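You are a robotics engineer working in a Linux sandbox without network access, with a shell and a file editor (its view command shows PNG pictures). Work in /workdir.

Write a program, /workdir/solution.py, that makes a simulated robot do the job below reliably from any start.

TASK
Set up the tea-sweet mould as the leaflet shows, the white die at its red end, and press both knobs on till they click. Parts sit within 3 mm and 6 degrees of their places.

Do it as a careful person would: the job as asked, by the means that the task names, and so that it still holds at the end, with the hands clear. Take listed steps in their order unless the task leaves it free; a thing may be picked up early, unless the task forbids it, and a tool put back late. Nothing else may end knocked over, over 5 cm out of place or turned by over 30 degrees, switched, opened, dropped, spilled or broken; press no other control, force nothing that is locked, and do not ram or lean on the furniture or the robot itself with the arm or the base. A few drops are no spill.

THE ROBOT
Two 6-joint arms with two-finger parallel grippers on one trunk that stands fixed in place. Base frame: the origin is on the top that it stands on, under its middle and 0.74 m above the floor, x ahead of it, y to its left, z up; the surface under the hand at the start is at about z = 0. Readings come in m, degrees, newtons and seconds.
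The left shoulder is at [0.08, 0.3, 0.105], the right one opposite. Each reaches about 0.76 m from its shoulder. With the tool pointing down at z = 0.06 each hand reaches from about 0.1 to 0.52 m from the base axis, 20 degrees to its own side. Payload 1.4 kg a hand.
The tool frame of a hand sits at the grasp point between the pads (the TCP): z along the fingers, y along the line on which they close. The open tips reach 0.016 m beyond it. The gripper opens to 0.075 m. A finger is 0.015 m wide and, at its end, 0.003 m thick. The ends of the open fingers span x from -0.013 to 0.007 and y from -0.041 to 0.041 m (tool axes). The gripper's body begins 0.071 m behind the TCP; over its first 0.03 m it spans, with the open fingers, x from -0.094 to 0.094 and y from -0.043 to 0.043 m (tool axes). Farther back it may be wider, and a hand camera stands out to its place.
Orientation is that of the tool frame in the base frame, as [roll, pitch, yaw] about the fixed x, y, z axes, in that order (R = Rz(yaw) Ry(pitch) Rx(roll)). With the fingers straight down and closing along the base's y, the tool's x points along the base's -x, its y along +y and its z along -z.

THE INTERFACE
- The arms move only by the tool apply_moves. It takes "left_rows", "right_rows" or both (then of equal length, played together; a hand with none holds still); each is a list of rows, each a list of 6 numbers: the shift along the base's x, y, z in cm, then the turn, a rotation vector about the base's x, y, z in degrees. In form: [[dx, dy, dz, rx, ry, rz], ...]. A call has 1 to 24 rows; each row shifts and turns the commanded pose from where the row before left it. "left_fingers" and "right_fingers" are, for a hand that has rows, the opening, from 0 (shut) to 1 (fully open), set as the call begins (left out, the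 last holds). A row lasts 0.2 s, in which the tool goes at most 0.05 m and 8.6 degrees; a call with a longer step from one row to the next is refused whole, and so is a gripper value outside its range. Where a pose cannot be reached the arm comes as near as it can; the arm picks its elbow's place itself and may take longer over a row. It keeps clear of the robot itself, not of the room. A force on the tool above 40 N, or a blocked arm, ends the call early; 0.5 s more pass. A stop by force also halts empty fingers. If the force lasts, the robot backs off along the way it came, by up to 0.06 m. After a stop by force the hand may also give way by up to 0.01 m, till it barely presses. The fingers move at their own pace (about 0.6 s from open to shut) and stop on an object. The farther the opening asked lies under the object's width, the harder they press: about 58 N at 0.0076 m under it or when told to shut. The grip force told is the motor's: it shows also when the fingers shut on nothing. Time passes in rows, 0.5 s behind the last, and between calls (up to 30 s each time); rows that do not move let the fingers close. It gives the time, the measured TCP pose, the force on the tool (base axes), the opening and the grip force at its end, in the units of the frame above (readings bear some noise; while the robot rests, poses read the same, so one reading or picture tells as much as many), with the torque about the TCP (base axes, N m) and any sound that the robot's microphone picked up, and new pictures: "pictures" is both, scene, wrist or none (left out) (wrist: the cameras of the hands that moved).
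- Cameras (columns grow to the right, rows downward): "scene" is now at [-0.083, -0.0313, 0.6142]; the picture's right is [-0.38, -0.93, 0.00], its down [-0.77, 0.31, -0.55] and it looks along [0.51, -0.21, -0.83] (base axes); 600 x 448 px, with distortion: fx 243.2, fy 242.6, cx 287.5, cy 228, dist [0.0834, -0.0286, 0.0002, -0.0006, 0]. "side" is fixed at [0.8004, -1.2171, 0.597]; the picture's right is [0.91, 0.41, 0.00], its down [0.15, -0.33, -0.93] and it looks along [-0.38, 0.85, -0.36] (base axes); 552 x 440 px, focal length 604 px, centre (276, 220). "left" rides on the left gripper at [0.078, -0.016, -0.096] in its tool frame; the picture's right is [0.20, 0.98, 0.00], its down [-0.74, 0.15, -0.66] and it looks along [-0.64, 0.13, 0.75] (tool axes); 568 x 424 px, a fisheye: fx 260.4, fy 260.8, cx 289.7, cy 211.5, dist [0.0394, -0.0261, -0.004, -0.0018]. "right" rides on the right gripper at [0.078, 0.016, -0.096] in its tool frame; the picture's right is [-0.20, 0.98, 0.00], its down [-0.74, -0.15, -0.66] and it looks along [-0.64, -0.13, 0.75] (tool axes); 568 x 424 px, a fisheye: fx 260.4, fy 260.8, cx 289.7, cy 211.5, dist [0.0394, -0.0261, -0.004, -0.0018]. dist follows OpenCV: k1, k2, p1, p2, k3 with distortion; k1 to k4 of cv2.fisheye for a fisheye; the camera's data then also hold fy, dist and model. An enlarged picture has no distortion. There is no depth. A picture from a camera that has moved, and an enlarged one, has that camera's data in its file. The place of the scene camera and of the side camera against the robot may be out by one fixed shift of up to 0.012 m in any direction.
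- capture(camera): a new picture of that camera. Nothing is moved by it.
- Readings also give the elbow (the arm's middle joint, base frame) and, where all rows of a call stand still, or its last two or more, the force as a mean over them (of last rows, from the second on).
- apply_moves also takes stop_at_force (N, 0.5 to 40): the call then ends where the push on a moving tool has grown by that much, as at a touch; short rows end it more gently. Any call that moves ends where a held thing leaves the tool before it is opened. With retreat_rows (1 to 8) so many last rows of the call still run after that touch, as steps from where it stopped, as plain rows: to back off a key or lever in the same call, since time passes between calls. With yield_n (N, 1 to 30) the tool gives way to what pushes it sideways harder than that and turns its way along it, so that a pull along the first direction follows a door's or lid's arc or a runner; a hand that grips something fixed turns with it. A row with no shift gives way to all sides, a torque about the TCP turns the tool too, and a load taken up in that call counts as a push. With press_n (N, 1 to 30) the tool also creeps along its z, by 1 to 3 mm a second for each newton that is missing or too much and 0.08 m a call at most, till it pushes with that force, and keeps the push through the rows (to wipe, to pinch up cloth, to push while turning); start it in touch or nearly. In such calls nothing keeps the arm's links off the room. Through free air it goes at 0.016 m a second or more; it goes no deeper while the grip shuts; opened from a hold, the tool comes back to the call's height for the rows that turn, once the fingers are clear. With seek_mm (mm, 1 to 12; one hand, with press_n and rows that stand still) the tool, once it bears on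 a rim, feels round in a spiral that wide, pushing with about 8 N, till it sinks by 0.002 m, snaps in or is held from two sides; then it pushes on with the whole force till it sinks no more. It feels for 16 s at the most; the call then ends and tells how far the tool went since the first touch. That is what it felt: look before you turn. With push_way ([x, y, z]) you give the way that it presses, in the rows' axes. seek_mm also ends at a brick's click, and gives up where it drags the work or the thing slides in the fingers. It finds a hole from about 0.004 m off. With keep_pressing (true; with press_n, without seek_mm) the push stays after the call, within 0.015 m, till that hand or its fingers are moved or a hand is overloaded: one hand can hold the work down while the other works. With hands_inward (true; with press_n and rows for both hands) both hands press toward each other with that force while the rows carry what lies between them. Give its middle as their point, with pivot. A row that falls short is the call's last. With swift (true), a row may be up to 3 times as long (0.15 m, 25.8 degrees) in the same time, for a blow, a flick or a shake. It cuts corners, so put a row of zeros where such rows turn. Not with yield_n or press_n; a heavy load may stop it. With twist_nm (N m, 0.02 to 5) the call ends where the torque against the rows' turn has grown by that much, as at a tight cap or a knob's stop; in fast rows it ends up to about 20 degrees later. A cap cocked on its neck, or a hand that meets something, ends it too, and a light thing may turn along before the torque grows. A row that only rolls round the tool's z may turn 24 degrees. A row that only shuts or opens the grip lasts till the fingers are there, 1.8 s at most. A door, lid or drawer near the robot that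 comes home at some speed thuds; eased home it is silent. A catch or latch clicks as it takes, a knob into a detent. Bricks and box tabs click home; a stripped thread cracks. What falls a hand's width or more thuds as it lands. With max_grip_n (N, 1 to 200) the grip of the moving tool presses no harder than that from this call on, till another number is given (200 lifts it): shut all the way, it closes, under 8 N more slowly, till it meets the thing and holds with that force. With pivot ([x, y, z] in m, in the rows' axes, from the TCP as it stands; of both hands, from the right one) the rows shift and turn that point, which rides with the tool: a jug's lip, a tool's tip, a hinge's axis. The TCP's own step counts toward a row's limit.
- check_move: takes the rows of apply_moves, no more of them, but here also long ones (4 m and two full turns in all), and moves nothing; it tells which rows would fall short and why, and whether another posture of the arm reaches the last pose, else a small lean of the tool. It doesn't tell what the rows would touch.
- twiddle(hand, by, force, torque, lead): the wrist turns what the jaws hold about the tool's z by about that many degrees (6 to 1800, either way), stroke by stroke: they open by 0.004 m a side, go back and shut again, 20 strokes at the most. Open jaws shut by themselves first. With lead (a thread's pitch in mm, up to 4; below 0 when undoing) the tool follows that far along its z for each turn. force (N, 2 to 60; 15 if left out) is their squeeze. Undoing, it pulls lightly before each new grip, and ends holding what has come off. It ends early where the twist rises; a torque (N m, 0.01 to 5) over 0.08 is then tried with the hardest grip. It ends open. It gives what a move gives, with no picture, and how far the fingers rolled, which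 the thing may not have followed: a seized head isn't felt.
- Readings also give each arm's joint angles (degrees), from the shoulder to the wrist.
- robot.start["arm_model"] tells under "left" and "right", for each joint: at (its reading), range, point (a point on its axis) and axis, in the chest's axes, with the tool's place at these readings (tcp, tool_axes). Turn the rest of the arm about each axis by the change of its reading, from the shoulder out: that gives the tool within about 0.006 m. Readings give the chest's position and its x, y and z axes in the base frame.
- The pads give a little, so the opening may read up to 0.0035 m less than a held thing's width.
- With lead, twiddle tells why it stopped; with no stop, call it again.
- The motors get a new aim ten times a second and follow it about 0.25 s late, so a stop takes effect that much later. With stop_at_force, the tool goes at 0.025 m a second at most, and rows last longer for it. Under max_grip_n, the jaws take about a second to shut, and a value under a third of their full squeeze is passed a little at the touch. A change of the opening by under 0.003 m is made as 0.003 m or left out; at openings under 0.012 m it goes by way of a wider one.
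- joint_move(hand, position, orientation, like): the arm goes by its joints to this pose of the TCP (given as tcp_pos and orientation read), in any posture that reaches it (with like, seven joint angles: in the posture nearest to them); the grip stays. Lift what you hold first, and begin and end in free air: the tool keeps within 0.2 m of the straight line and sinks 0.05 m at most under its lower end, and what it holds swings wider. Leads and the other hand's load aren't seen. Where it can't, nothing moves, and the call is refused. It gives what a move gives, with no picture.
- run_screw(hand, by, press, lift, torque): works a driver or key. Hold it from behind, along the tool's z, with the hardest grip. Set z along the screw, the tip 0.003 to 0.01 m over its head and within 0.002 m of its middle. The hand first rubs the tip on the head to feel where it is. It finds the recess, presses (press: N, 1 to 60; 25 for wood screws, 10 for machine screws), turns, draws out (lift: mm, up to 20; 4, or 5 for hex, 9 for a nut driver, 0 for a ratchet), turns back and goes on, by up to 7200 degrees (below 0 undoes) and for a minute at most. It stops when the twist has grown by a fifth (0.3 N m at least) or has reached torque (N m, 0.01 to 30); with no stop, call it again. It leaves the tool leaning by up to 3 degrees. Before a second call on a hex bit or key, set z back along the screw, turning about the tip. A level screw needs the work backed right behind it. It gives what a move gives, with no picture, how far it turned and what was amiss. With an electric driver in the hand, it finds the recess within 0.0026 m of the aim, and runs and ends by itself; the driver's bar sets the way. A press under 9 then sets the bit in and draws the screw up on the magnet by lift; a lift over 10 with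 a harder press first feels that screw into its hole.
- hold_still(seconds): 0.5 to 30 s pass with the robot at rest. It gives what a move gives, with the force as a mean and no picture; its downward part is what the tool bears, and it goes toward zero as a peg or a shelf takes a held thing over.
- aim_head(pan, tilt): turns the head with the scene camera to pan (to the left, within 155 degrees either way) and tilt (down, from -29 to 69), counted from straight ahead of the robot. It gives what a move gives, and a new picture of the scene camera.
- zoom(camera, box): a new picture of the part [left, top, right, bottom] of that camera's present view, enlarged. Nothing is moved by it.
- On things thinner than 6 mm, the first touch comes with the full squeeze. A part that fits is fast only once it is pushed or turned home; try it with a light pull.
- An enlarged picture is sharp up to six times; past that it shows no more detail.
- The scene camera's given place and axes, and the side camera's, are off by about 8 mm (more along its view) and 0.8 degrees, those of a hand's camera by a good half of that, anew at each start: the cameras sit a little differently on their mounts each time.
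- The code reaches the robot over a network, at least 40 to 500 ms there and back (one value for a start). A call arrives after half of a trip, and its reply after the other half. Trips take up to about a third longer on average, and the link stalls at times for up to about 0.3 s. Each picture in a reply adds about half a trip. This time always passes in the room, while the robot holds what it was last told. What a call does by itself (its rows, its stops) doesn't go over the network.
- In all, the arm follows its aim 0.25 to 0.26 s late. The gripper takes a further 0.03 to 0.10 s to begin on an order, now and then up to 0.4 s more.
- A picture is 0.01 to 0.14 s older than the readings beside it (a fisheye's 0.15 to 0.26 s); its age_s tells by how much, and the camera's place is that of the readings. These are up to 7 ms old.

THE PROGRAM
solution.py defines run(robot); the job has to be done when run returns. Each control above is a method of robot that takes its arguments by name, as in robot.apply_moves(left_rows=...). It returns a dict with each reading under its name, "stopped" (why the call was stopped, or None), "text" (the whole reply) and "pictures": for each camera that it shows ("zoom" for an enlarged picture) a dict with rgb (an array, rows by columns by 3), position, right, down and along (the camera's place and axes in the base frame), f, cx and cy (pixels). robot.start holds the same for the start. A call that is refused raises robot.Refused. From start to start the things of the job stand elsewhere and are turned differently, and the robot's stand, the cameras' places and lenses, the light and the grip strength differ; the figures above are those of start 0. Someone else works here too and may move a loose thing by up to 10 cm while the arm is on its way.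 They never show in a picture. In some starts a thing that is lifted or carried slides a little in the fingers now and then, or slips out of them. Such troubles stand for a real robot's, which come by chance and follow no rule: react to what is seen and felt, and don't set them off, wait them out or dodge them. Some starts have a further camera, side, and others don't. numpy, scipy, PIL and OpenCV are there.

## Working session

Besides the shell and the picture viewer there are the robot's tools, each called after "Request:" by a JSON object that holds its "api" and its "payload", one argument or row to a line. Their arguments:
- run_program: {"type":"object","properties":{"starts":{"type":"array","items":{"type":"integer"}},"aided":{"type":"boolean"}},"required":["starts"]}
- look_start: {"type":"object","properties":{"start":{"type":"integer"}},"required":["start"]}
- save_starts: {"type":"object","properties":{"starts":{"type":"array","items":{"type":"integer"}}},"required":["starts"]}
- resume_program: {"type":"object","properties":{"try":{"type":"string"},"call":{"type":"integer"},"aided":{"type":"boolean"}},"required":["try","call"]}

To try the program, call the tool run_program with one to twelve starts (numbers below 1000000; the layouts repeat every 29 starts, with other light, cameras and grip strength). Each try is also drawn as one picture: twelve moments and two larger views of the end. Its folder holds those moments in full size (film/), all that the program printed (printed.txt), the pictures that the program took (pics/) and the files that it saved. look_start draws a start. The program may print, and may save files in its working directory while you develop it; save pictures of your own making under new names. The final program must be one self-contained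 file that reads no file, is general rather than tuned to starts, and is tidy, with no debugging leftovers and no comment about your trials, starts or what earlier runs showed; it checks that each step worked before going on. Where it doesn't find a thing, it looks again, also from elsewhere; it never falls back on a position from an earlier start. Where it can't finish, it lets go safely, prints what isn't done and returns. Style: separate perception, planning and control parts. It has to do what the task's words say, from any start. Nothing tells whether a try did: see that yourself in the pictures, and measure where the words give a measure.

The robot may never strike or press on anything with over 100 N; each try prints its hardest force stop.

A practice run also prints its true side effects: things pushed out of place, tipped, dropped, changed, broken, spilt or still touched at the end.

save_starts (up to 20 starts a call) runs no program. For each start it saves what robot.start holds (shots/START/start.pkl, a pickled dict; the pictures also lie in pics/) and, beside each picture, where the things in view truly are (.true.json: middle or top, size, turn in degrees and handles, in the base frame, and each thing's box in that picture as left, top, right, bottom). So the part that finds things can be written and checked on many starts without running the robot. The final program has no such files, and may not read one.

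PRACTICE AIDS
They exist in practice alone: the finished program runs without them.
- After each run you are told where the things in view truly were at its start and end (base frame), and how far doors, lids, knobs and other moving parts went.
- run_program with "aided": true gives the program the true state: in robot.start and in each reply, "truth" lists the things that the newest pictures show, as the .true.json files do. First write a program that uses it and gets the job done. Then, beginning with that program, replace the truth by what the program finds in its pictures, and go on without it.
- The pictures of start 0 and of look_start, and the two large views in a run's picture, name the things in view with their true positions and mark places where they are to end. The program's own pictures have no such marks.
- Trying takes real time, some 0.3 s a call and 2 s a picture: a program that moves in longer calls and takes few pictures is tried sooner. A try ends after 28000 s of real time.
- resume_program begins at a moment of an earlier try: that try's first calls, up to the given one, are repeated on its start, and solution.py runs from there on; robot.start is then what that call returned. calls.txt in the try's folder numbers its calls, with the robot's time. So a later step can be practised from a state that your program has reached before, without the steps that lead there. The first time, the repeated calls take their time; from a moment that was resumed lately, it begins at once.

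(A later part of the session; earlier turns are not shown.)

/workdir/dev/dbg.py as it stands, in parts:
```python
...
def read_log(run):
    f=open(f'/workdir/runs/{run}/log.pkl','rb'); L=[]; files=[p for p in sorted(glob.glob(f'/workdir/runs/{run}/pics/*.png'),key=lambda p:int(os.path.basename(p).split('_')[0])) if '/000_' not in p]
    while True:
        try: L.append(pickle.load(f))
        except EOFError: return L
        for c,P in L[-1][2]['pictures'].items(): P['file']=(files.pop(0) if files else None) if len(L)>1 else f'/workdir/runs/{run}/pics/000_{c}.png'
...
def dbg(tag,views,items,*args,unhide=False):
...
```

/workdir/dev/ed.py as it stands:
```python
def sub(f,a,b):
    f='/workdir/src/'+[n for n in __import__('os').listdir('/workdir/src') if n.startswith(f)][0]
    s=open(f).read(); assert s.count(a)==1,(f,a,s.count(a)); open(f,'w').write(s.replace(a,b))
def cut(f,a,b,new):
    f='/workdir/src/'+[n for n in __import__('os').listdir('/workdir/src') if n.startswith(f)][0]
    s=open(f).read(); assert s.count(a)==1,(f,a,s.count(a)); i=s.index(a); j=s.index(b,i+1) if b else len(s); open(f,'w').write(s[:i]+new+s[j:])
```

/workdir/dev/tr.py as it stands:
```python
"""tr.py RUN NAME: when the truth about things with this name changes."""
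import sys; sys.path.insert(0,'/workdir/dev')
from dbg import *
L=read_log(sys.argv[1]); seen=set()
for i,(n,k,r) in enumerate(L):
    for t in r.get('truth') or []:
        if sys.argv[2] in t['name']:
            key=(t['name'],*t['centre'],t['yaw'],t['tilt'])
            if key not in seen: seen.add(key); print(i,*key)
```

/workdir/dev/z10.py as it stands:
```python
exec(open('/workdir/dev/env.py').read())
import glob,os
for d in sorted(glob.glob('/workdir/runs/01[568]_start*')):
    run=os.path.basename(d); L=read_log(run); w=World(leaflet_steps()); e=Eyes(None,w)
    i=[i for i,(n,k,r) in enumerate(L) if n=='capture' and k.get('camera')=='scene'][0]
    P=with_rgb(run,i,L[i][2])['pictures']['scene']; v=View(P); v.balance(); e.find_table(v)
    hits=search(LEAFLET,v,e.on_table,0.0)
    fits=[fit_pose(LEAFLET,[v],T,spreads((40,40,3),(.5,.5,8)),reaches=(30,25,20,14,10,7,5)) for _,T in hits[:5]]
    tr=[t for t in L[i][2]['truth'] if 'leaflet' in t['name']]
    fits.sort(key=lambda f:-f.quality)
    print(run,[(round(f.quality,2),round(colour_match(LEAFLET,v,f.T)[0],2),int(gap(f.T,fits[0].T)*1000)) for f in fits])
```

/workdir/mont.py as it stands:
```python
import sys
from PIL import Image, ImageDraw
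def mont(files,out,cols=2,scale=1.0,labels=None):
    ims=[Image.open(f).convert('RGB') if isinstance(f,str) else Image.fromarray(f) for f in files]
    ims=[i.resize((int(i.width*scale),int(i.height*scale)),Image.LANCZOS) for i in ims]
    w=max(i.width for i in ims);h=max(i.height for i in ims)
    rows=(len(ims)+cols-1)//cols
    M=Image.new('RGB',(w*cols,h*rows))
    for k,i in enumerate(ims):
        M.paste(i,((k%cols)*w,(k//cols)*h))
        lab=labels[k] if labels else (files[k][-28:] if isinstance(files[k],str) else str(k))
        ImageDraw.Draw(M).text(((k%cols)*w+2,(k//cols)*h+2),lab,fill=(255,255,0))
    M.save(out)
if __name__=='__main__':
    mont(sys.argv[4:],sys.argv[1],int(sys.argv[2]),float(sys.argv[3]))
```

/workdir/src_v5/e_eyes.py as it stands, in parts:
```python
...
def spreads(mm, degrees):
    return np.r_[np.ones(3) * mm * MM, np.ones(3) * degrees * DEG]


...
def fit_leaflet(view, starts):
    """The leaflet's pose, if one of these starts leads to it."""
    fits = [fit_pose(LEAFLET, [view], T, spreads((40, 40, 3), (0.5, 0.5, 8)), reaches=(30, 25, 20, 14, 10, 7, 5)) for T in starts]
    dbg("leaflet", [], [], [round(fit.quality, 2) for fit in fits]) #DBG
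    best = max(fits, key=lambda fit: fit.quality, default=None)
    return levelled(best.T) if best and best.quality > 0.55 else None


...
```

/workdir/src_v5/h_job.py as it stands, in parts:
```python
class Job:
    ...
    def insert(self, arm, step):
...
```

View /workdir/v/m.png

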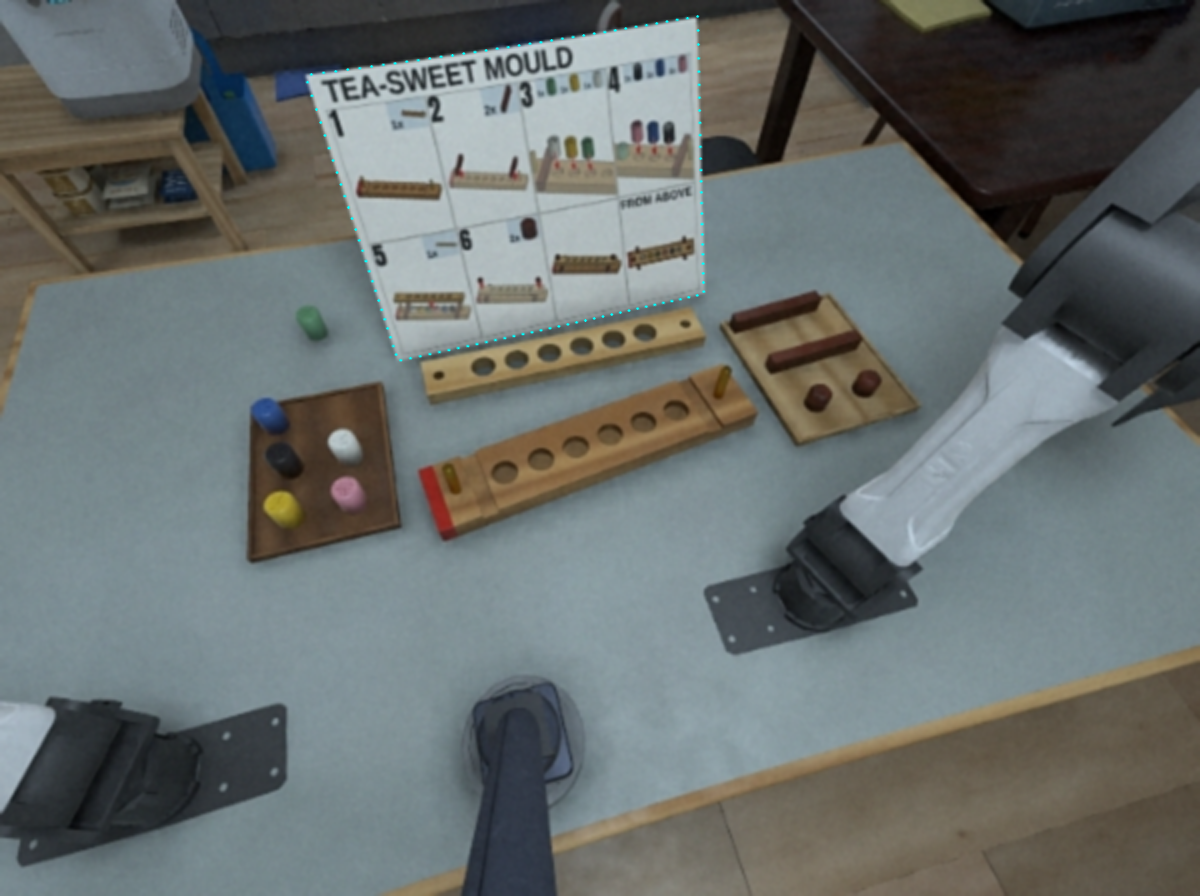

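```bash
cd /workdir/dev && python - <<'E'
from ed import *
sub('e_','spreads((40, 40, 3), (0.5, 0.5, 8)), reaches=(30, 25, 20, 14, 10, 7, 5))','spreads((40, 40, 15), (1, 1, 8)), reaches=(30, 30, 25, 20, 14, 10, 7, 5))')
sub('e_','best.quality > 0.55 else None','best.quality > 0.52 else None')
E
sed -i 's/spreads((40,40,3),(.5,.5,8)),reaches=(30,25/spreads((40,40,15),(1,1,8)),reaches=(30,30,25/; s/int(gap(f.T,fits\[0\].T)\*1000))/int(f.T[2,3]*1000))/' z10.py && cd .. && python dev/z10.py
```

```text
015_start116 [(0.84, 0.61, -3), (0.36, 0.27, 12)]
015_start117 [(0.85, 0.63, -1), (0.13, 0.25, -2)]
015_start119 [(0.79, 0.53, 12), (0.4, 0.33, 5)]
015_start121 [(0.85, 0.6, 4), (0.13, 0.27, -13)]
015_start123 [(0.86, 0.63, 6), (0.19, 0.19, 7)]
015_start124 [(0.84, 0.55, 5), (0.22, 0.27, 0)]
015_start125 [(0.81, 0.52, -9), (0.41, 0.44, 13)]
015_start126 [(0.87, 0.73, 9), (0.18, 0.23, 6)]
015_start131 [(0.87, 0.74, -16), (0.26, 0.25, 8)]
015_start135 [(0.87, 0.65, -1), (0.35, 0.24, 5)]
015_start137 [(0.75, 0.48, -11), (0.31, 0.37, 11)]
015_start138 [(0.87, 0.74, 10), (0.33, 0.25, 7)]
016_start146 [(0.83, 0.62, -1), (0.15, 0.26, 1)]
016_start147 [(0.87, 0.59, 4), (0.29, 0.25, 13)]
016_start148 [(0.78, 0.52, 2), (0.36, 0.34, 7)]
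016_start152 [(0.88, 0.62, 5), (0.21, 0.16, -8)]
016_start153 [(0.83, 0.53, 1), (0.2, 0.27, 1), (0.14, 0.25, -3)]
016_start156 [(0.87, 0.66, 12), (0.1, 0.26, -4)]
016_start158 [(0.87, 0.52, 3), (0.19, 0.17, 2)]
016_start163 [(0.78, 0.53, 14), (0.35, 0.32, 6)]
016_start164 [(0.81, 0.55, 21), (0.29, 0.22, -14)]
016_start167 [(0.85, 0.62, 6), (0.26, 0.18, 10)]
016_start169 [(0.81, 0.65, 13), (0.3, 0.44, 31), (0.22, 0.21, 1), (0.11, 0.25, 3)]
016_start171 [(0.81, 0.56, 15), (0.38, 0.39, 9)]
018_start174 [(0.86, 0.66, 8), (0.16, 0.27, 1)]
018_start179 [(0.83, 0.63, 8), (0.11, 0.18, 7)]
018_start180 [(0.79, 0.52, 13), (0.13, 0.24, -5)]
018_start182 [(0.86, 0.61, 7), (0.31, 0.27, -13)]
018_start184 [(0.87, 0.67, 3), (0.32, 0.28, 0)]
018_start185 [(0.87, 0.57, 7), (0.25, 0.38, 13), (0.17, 0.21, -5), (0.14, 0.27, -2)]
018_start186 [(0.87, 0.6, 17), (0.17, 0.16, 3)]
018_start188 [(0.84, 0.6, -7), (0.18, 0.25, -6)]
018_start189 [(0.87, 0.65, 5), (0.15, 0.28, 8)]
018_start190 [(0.79, 0.5, 1), (0.1, 0.2, -2)]
018_start191 [(0.74, 0.68, 31), (0.22, 0.25, -3)]
018_start193 [(0.85, 0.64, -2), (0.17, 0.21, 3)]
```

```bash
cd /workdir && cat lay.py | head -30; cat dev/u5.py; python dev/tr.py 018_start179 board; python dev/tr.py 018_start179 stick;  python dev/tr.py 018_start186 board; python dev/tr.py 018_start186 stick; python dev/tr.py 018_start186 base
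```

```text
import json,glob,pickle,numpy as np,sys
def things(s):
    T={}
    for f in glob.glob(f'shots/{s}/pics/*.true.json'):
        for t in json.load(open(f))['things']:
            if t['centre'][2]>-0.05: T[(t['name'],tuple(t['centre']))]=t
    return [t for k,t in sorted(T.items())]
if __name__=='__main__':
  for s in sys.argv[1:]:
    st=pickle.load(open(f'shots/{s}/start.pkl','rb'))
    print('---',s,len(st['pictures']),st['head pan, tilt'],st['right_tcp_pos'][:2])
    sh={'sweet mould base':'BASE','six-hole board':'board','rest stick':'st','wooden knob':'kn','tea-sweet mould leaflet':'leaf'}
    print('; '.join(f"{sh.get(t['name'],t['name'].replace(' flower die',''))} {t['centre'][0]:.2f},{t['centre'][1]:.2f}"+(f" {t['yaw']:.0f}" if 'die' not in t['name'] and 'knob' not in t['name'] else '')+(f" tilt{t['tilt']}" if t['tilt'] else '') for t in things(s) if 'tray' not in t['name']))
exec(open('/workdir/dev/env.py').read())
from lay import things
class Fake:
    def __init__(s,st): s.start=st
def truth_job(s):
    st=pickle.load(open(f'shots/{s}/start.pkl','rb')); j=Job(Fake(st)); w=j.world
    for t in things(s):
        n=t['name']; T=flat_pose(*t['centre'],t['yaw']*DEG)
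        if 'base' in n: w.mould=levelled(T)
        elif 'leaflet' in n: w.leaflet=levelled(T)@flat_pose(0,-.0965)
        elif 'tray' not in n:
            k=STICK if 'stick' in n else KNOB if 'knob' in n else BOARD if 'board' in n else DIES[DIE_ORDER.index(n.split()[0])]
            free=[p for p in w.loose(k) if p.T is None]
            if free: free[0].T=T@flat_pose(0,0,0,np.pi/2*(k is STICK))
    if w.leaflet is None: w.leaflet=w.mould@flat_pose(0,.22)
    return j
if __name__=='__main__':
  spots=np.array([(x,y,0) for x in np.arange(.1,.22,.01) for y in np.arange(-.2,.1,.01)]+[(x,y,0) for x in np.arange(.2,.4,.01) for y in np.arange(-.62,-.55,.01)])
  for s in sys.argv[1:]:
    j=truth_job(s); t0=time.time(); out=[len(j.planner.viewpoints(a)) for a in j.arms]
    for step in j.steps:
        ps=[p for p in j.world.loose(step.kind) if p.T is not None]
        if not ps: out.append('?'); continue
        p=min(ps,key=lambda p:gap(p.T,j.world.mould@step.seat)); txt=''
        for _ in range(3):
            pl=j.planner.transfer(p,step,spots)
            if pl is None: txt+=f'NONE{p.T[:2,3]}'; break
            txt+=f"{pl.arm.hand[0]}{np.degrees(np.arcsin(pl.carried[0,2])):.0f}{f"L{pl.lean/DEG:.0f}S{np.degrees(np.arctan2(-pl.hold[0,1],pl.hold[1,1])):.0f}" if abs(pl.hold[1,1])<.999 else ""}({pl.cost:.0f})"
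            if pl.spot is None: break
            p.T=pl.spot; txt+='>'
        out.append(txt); p.seat=step.seat; j.world.move_mould(j.world.mould)
    print(s,*out,f'{time.time()-t0:.0f}s')
0 six-hole board 0.387 -0.07 0.01 -87.0 0
284 six-hole board 0.365 -0.071 0.01 -91.0 0
309 six-hole board 0.192 -0.095 0.11 -90.0 2
312 six-hole board 0.274 -0.094 0.106 -89.0 1
313 six-hole board 0.276 -0.094 0.09 -89.0 1
314 six-hole board 0.275 -0.094 0.091 -89.0 1
317 six-hole board 0.276 -0.093 0.092 -90.0 0
318 six-hole board 0.276 -0.092 0.093 -89.0 0
321 six-hole board 0.276 -0.092 0.078 -90.0 0
322 six-hole board 0.276 -0.093 0.055 -90.0 1
325 six-hole board 0.276 -0.093 0.054 -90.0 0
0 rest stick 0.486 -0.339 0.011 87.0 0
0 rest stick 0.313 -0.379 0.018 0.0 0
54 rest stick 0.314 -0.379 0.018 1.0 0
55 rest stick 0.278 0.041 0.098 90.0 0
56 rest stick 0.277 0.04 0.051 90.0 1
59 rest stick 0.276 0.043 0.043 90.0 0
60 rest stick 0.275 0.043 0.044 90.0 0
63 rest stick 0.276 0.043 0.033 90.0 0
80 rest stick 0.486 -0.339 0.011 86.0 0
81 rest stick 0.268 -0.554 0.04 37.0 1
82 rest stick 0.265 -0.554 0.021 36.0 0
83 rest stick 0.265 -0.555 0.011 36.0 0
98 rest stick 0.278 -0.229 0.062 90.0 0
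102 rest stick 0.278 -0.228 0.044 90.0 0
105 rest stick 0.277 -0.227 0.033 90.0 0
106 rest stick 0.277 -0.228 0.033 90.0 0
284 rest stick 0.274 -0.228 0.033 90.0 0
309 rest stick 0.269 -0.227 0.033 89.0 0
309 rest stick 0.275 0.043 0.033 90.0 0
0 six-hole board 0.38 -0.144 0.01 -92.0 0
0 short end board 0.305 -0.275 -0.318 -90.0 0
292 six-hole board 0.381 -0.144 0.01 -92.0 0
293 six-hole board 0.201 -0.139 0.112 -87.0 2
296 six-hole board 0.28 -0.136 0.107 -88.0 1
297 six-hole board 0.284 -0.133 0.09 -87.0 1
298 six-hole board 0.283 -0.134 0.09 -87.0 0
301 six-hole board 0.284 -0.134 0.074 -88.0 0
302 six-hole board 0.284 -0.133 0.054 -88.0 1
305 six-hole board 0.284 -0.133 0.054 -88.0 0
0 rest stick 0.402 -0.43 0.018 3.0 0
0 rest stick 0.347 -0.433 0.018 3.0 0
49 rest stick 0.318 -0.428 0.018 0.0 0
64 rest stick 0.277 0.001 0.068 92.0 1
65 rest stick 0.277 0.0 0.067 92.0 1
68 rest stick 0.275 0.002 0.045 93.0 0
71 rest stick 0.275 0.001 0.044 93.0 0
74 rest stick 0.277 0.002 0.033 93.0 0
75 rest stick 0.277 0.002 0.033 92.0 0
92 rest stick 0.403 -0.43 0.018 4.0 1
93 rest stick 0.293 -0.267 0.063 92.0 1
97 rest stick 0.292 -0.267 0.044 93.0 1
100 rest stick 0.291 -0.268 0.033 92.0 0
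103 rest stick 0.291 -0.268 0.033 93.0 0
293 rest stick 0.286 -0.268 0.033 92.0 0
0 sweet mould base 0.285 -0.133 0.038 -88.0 0
```

```bash
cd /workdir && grep -n "blue\|MISHAP\|checkpoint" runs/018_start184/dbg.txt | cut -c1-190 | sed -n 1,50p; ls runs/018_start184/state; python dev/tr.py 018_start184 blue
```

```text
21:[30 45s] finds blue die: [(0.84, 484.0, 199.0, 19.0, 1), (0.44, -19.0, -23.0, 19.0, 1), (0.41, 7.0, -0.0, 26.0, 1)]
45:[70 134s] checkpoint: 10
60:[91 178s] MISHAP: Mishap('the right arm was stopped: stopped in row 6 (right hand): the held thing left the tool; the commanded pose is now the measured one')
85:[134 246s] checkpoint: 9
100:[161 303s] checkpoint: 8
118:[189 359s] checkpoint: 7
133:[214 412s] checkpoint: 6
147:[240 473s] checkpoint: 5
148:[240 473s] plan blue die: left 2.56 [  9.97  20.16 103.47  24.53  78.24 -15.52] tilt 30.0 0.0 [-5.    0.   15.51] None
149:[247 488s] look blue die: 0.91 [482.65 203.84  18.19] [-0.74 -0.44 -0.1 ] 1.0
150:[247 488s] plan blue die: left 2.0 [ 10.05  20.03 103.67  24.44  78.28 -15.45] tilt 30.0 0.0 [-5.    0.   15.51] None
152:[251 496s] look blue die: 0.87 [482.96 205.34  18.42] [0.3  1.5  0.23] 1.0
155:[255 508s] MISHAP: Mishap('the left arm was stopped: stopped in row 6 (left hand): the held thing left the tool; the commanded pose is now the measured one')
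159:[266 515s] finds blue die: [(0.8, 498.0, 216.0, 14.0, 0), (0.41, -19.0, -23.0, 19.0, 1), (0.4, 7.0, -0.0, 26.0, 1)]
161:[269 523s] look blue die: 0.91 [499.41 221.93  14.16] [1.36 5.83 0.23] -0.0
162:[269 523s] MISHAP: Mishap('no hand can take the blue die')
166:[279 529s] finds blue die: [(0.68, 498.0, 216.0, 14.0, 0), (0.45, -22.0, -23.0, 19.0, 1), (0.4, 7.0, -0.0, 26.0, 1)]
168:[282 537s] look blue die: 0.92 [499.2  221.3   14.17] [1.25 5.1  0.25] -0.0
169:[282 537s] MISHAP: Mishap('no hand can take the blue die')
173:[292 543s] finds blue die: [(0.56, 498.0, 216.0, 14.0, 0), (0.45, -22.0, -23.0, 19.0, 1), (0.4, 7.0, -0.0, 26.0, 1)]
175:[294 549s] finds blue die: []
177:[296 553s] finds blue die: []
179:[298 557s] finds blue die: []
181:[300 560s] finds blue die: []
183:[302 563s] finds blue die: [(0.59, 497.0, 219.0, 14.0, 0)]
185:[306 575s] finds blue die: [(0.54, 505.0, 218.0, 14.0, 0), (0.38, 460.0, 208.0, 26.0, 1)]
187:[308 578s] finds blue die: [(0.54, 500.0, 220.0, 14.0, 0)]
189:[310 581s] finds blue die: [(0.59, 499.0, 221.0, 14.0, 0)]
191:[313 591s] finds blue die: [(0.48, 472.0, 176.0, 19.0, 1), (0.38, 497.0, 216.0, 19.0, 1)]
193:[315 594s] finds blue die: [(0.72, 481.0, 190.0, 19.0, 1), (0.56, 496.0, 218.0, 14.0, 0)]
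195:[315 594s] plan blue die: left 2.56 [ 12.19  20.11 103.44  24.28  79.32 -13.54] tilt 30.0 0.0 [-5.    0.   15.51] None
196:[320 608s] track blue die: 0.13 [(0.62, 36)]
197:[321 608s] look blue die: 0.95 [497.16 221.22  13.78] [16.38 31.64 -5.04] -0.0
198:[324 612s] look blue die: 0.95 [499.44 221.48  14.4 ] [2.29 0.26 0.63] 0.0
199:[324 612s] MISHAP: Mishap('no hand can take the blue die')
203:[334 618s] finds blue die: [(0.45, 498.0, 216.0, 14.0, 0), (0.41, -19.0, -23.0, 19.0, 1), (0.41, 7.0, -0.0, 26.0, 1)]
205:[336 623s] finds blue die: [(0.27, 668.0, -566.0, 19.0, 1)]
207:[338 628s] finds blue die: []
209:[340 631s] finds blue die: []
211:[342 634s] finds blue die: [(0.43, 497.0, 218.0, 14.0, 0)]
213:[346 646s] finds blue die: [(0.43, 505.0, 218.0, 14.0, 0), (0.39, 462.0, 209.0, 26.0, 1)]
215:[348 649s] finds blue die: [(0.4, 500.0, 220.0, 14.0, 0)]
217:[350 652s] finds blue die: []
219:[353 662s] finds blue die: [(0.5, 472.0, 177.0, 19.0, 1), (0.3, 496.0, 215.0, 19.0, 1)]
221:[355 665s] finds blue die: [(0.69, 480.0, 189.0, 19.0, 1), (0.42, 497.0, 219.0, 14.0, 0)]
223:[355 665s] plan blue die: left 2.56 [ 12.23  20.04 103.54  24.24  79.33 -13.51] tilt 30.0 0.0 [-5.    0.   15.51] None
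224:[359 677s] track blue die: 0.14 [(0.51, 36)]
225:[360 677s] look blue die: 0.96 [496.98 221.41  13.64] [16.58 31.96 -5.17] 0.0
226:[363 680s] look blue die: 0.95 [498.93 221.32  14.28] [ 1.95 -0.09  0.64] -0.0
227:[363 680s] MISHAP: Mishap('no hand can take the blue die')
134.pkl
161.pkl
189.pkl
214.pkl
240.pkl
70.pkl
0 blue flower die 0.49 0.203 0.02 -1.0 0
254 blue flower die 0.49 0.204 0.02 -1.0 0
255 blue flower die 0.504 0.221 0.014 -35.0 90
```

```bash
cd /workdir && python - <<'E'
import sys; sys.path.insert(0,'dev')
from dbg import *
L=read_log('018_start184')
ims=[]
for i in (161,197,198,251):
    if i<len(L):
        for c,P in L[i][2]['pictures'].items():
            print(i,L[i][0],c,P['file'])
for i,(n,k,r) in enumerate(L):
    if n=='zoom' and k['camera']!='scene' and i>245: print(i,k,r['pictures']['zoom']['file'])
E
ls runs/018_start184/dbg | tail -40 | tr '\n' ' '
```

```text
161 zoom zoom /workdir/runs/018_start184/pics/190_zoom.png
197 zoom zoom /workdir/runs/018_start184/pics/229_zoom.png
251 zoom zoom /workdir/runs/018_start184/pics/288_zoom.png
247 {'camera': 'left', 'box': [248, 40, 338, 130]} /workdir/runs/018_start184/pics/284_zoom.png
251 {'camera': 'left', 'box': [248, 88, 338, 189]} /workdir/runs/018_start184/pics/288_zoom.png
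269 {'camera': 'left', 'box': [232, 133, 322, 223]} /workdir/runs/018_start184/pics/307_zoom.png
282 {'camera': 'left', 'box': [233, 130, 323, 220]} /workdir/runs/018_start184/pics/320_zoom.png
321 {'camera': 'left', 'box': [304, 48, 394, 138]} /workdir/runs/018_start184/pics/361_zoom.png
324 {'camera': 'left', 'box': [230, 132, 320, 222]} /workdir/runs/018_start184/pics/364_zoom.png
360 {'camera': 'left', 'box': [306, 48, 396, 138]} /workdir/runs/018_start184/pics/401_zoom.png
363 {'camera': 'left', 'box': [229, 133, 319, 223]} /workdir/runs/018_start184/pics/404_zoom.png
591_around.jpg 594_around.jpg 597_around.jpg 600_around.jpg 604_around.jpg 607_around.jpg 611_around.jpg 615_around.jpg 619_around.jpg 623_around.jpg 625_around.jpg 627_around.jpg 629_around.jpg 632_around.jpg 634_around.jpg 637_around.jpg 641_around.jpg 643_around.jpg 645_around.jpg 647_around.jpg 650_around.jpg 653_around.jpg 656_around.jpg 658_around.jpg 661_around.jpg 665_around.jpg 667_around.jpg 669_around.jpg 673_around.jpg 675_around.jpg 679_around.jpg 681_around.jpg 683_around.jpg 685_around.jpg 687_around.jpg 690_around.jpg 692_around.jpg 694_around.jpg 696_around.jpg 698_around.jpg 
```

```bash
cd /workdir && P=runs/018_start184/pics; python mont.py v/m.png 3 0.9 $P/284_zoom.png $P/288_zoom.png $P/307_zoom.png $P/361_zoom.png $P/364_zoom.png $P/401_zoom.png
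```

```text
(no output)
```

View /workdir/v/m.png

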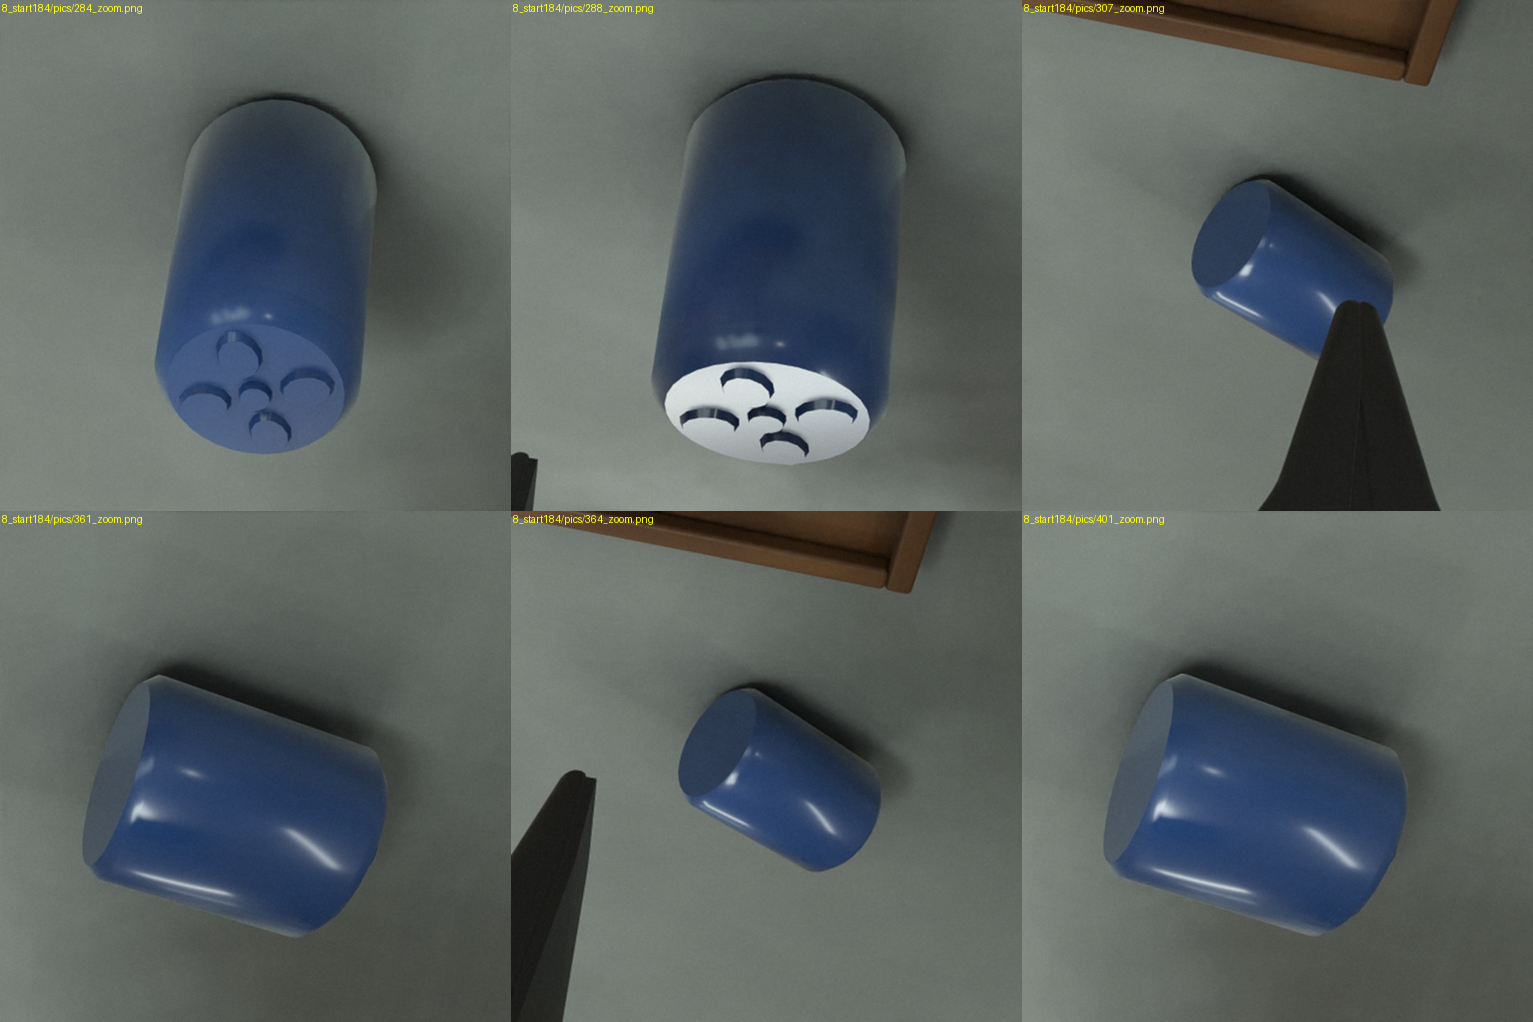

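```bash
cd /workdir && cat > dev/z11.py <<'E'
import sys,glob,os; sys.path.insert(0,'/workdir/dev')
from dbg import *
for d in sorted(glob.glob('/workdir/runs/01[5-9]_start*')+glob.glob('/workdir/runs/0[2-9]*_start*')):
    run=os.path.basename(d)
    if not os.path.exists(d+'/log.pkl'): continue
    L=read_log(run); t=open(d+'/dbg.txt').read().splitlines()
    for i,l in enumerate(t):
        if 'MISHAP' in l and ('left the tool' in l or 'slipped' in l):
            n=int(l[1:].split()[0]); kind=[x for x in t[:i] if '] plan ' in x][-1].split('plan ')[1].split(':')[0]
            key=kind.split()[0]; 
            if n>=len(L): continue
            tr=[r['truth'] for _,_,r in L[n:n+12] if r.get('truth')]
            ts={(x['tilt'],x['centre'][2]) for T in tr[-1:] for x in T if key in x['name']}
            print(run,n,kind,l.split('stopped in ')[-1][:6],'z',round(L[n][2].get(('left' if 'left arm' in l else 'right')+'_tcp_pos',[0,0,0])[2],3),ts)
E
python dev/z11.py
```

```text
016_start171 95 stick row 5  z 0.113 {(2, 0.02), (0, 0.033)}
018_start179 284 board row 7  z 0.136 {(0, 0.01)}
018_start180 82 stick row 5  z 0.121 {(0, 0.033), (0, 0.018)}
018_start184 91 stick row 6  z 0.136 {(0, 0.033), (0, 0.011)}
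018_start184 255 blue die row 6  z 0.152 {(90, 0.014)}
```

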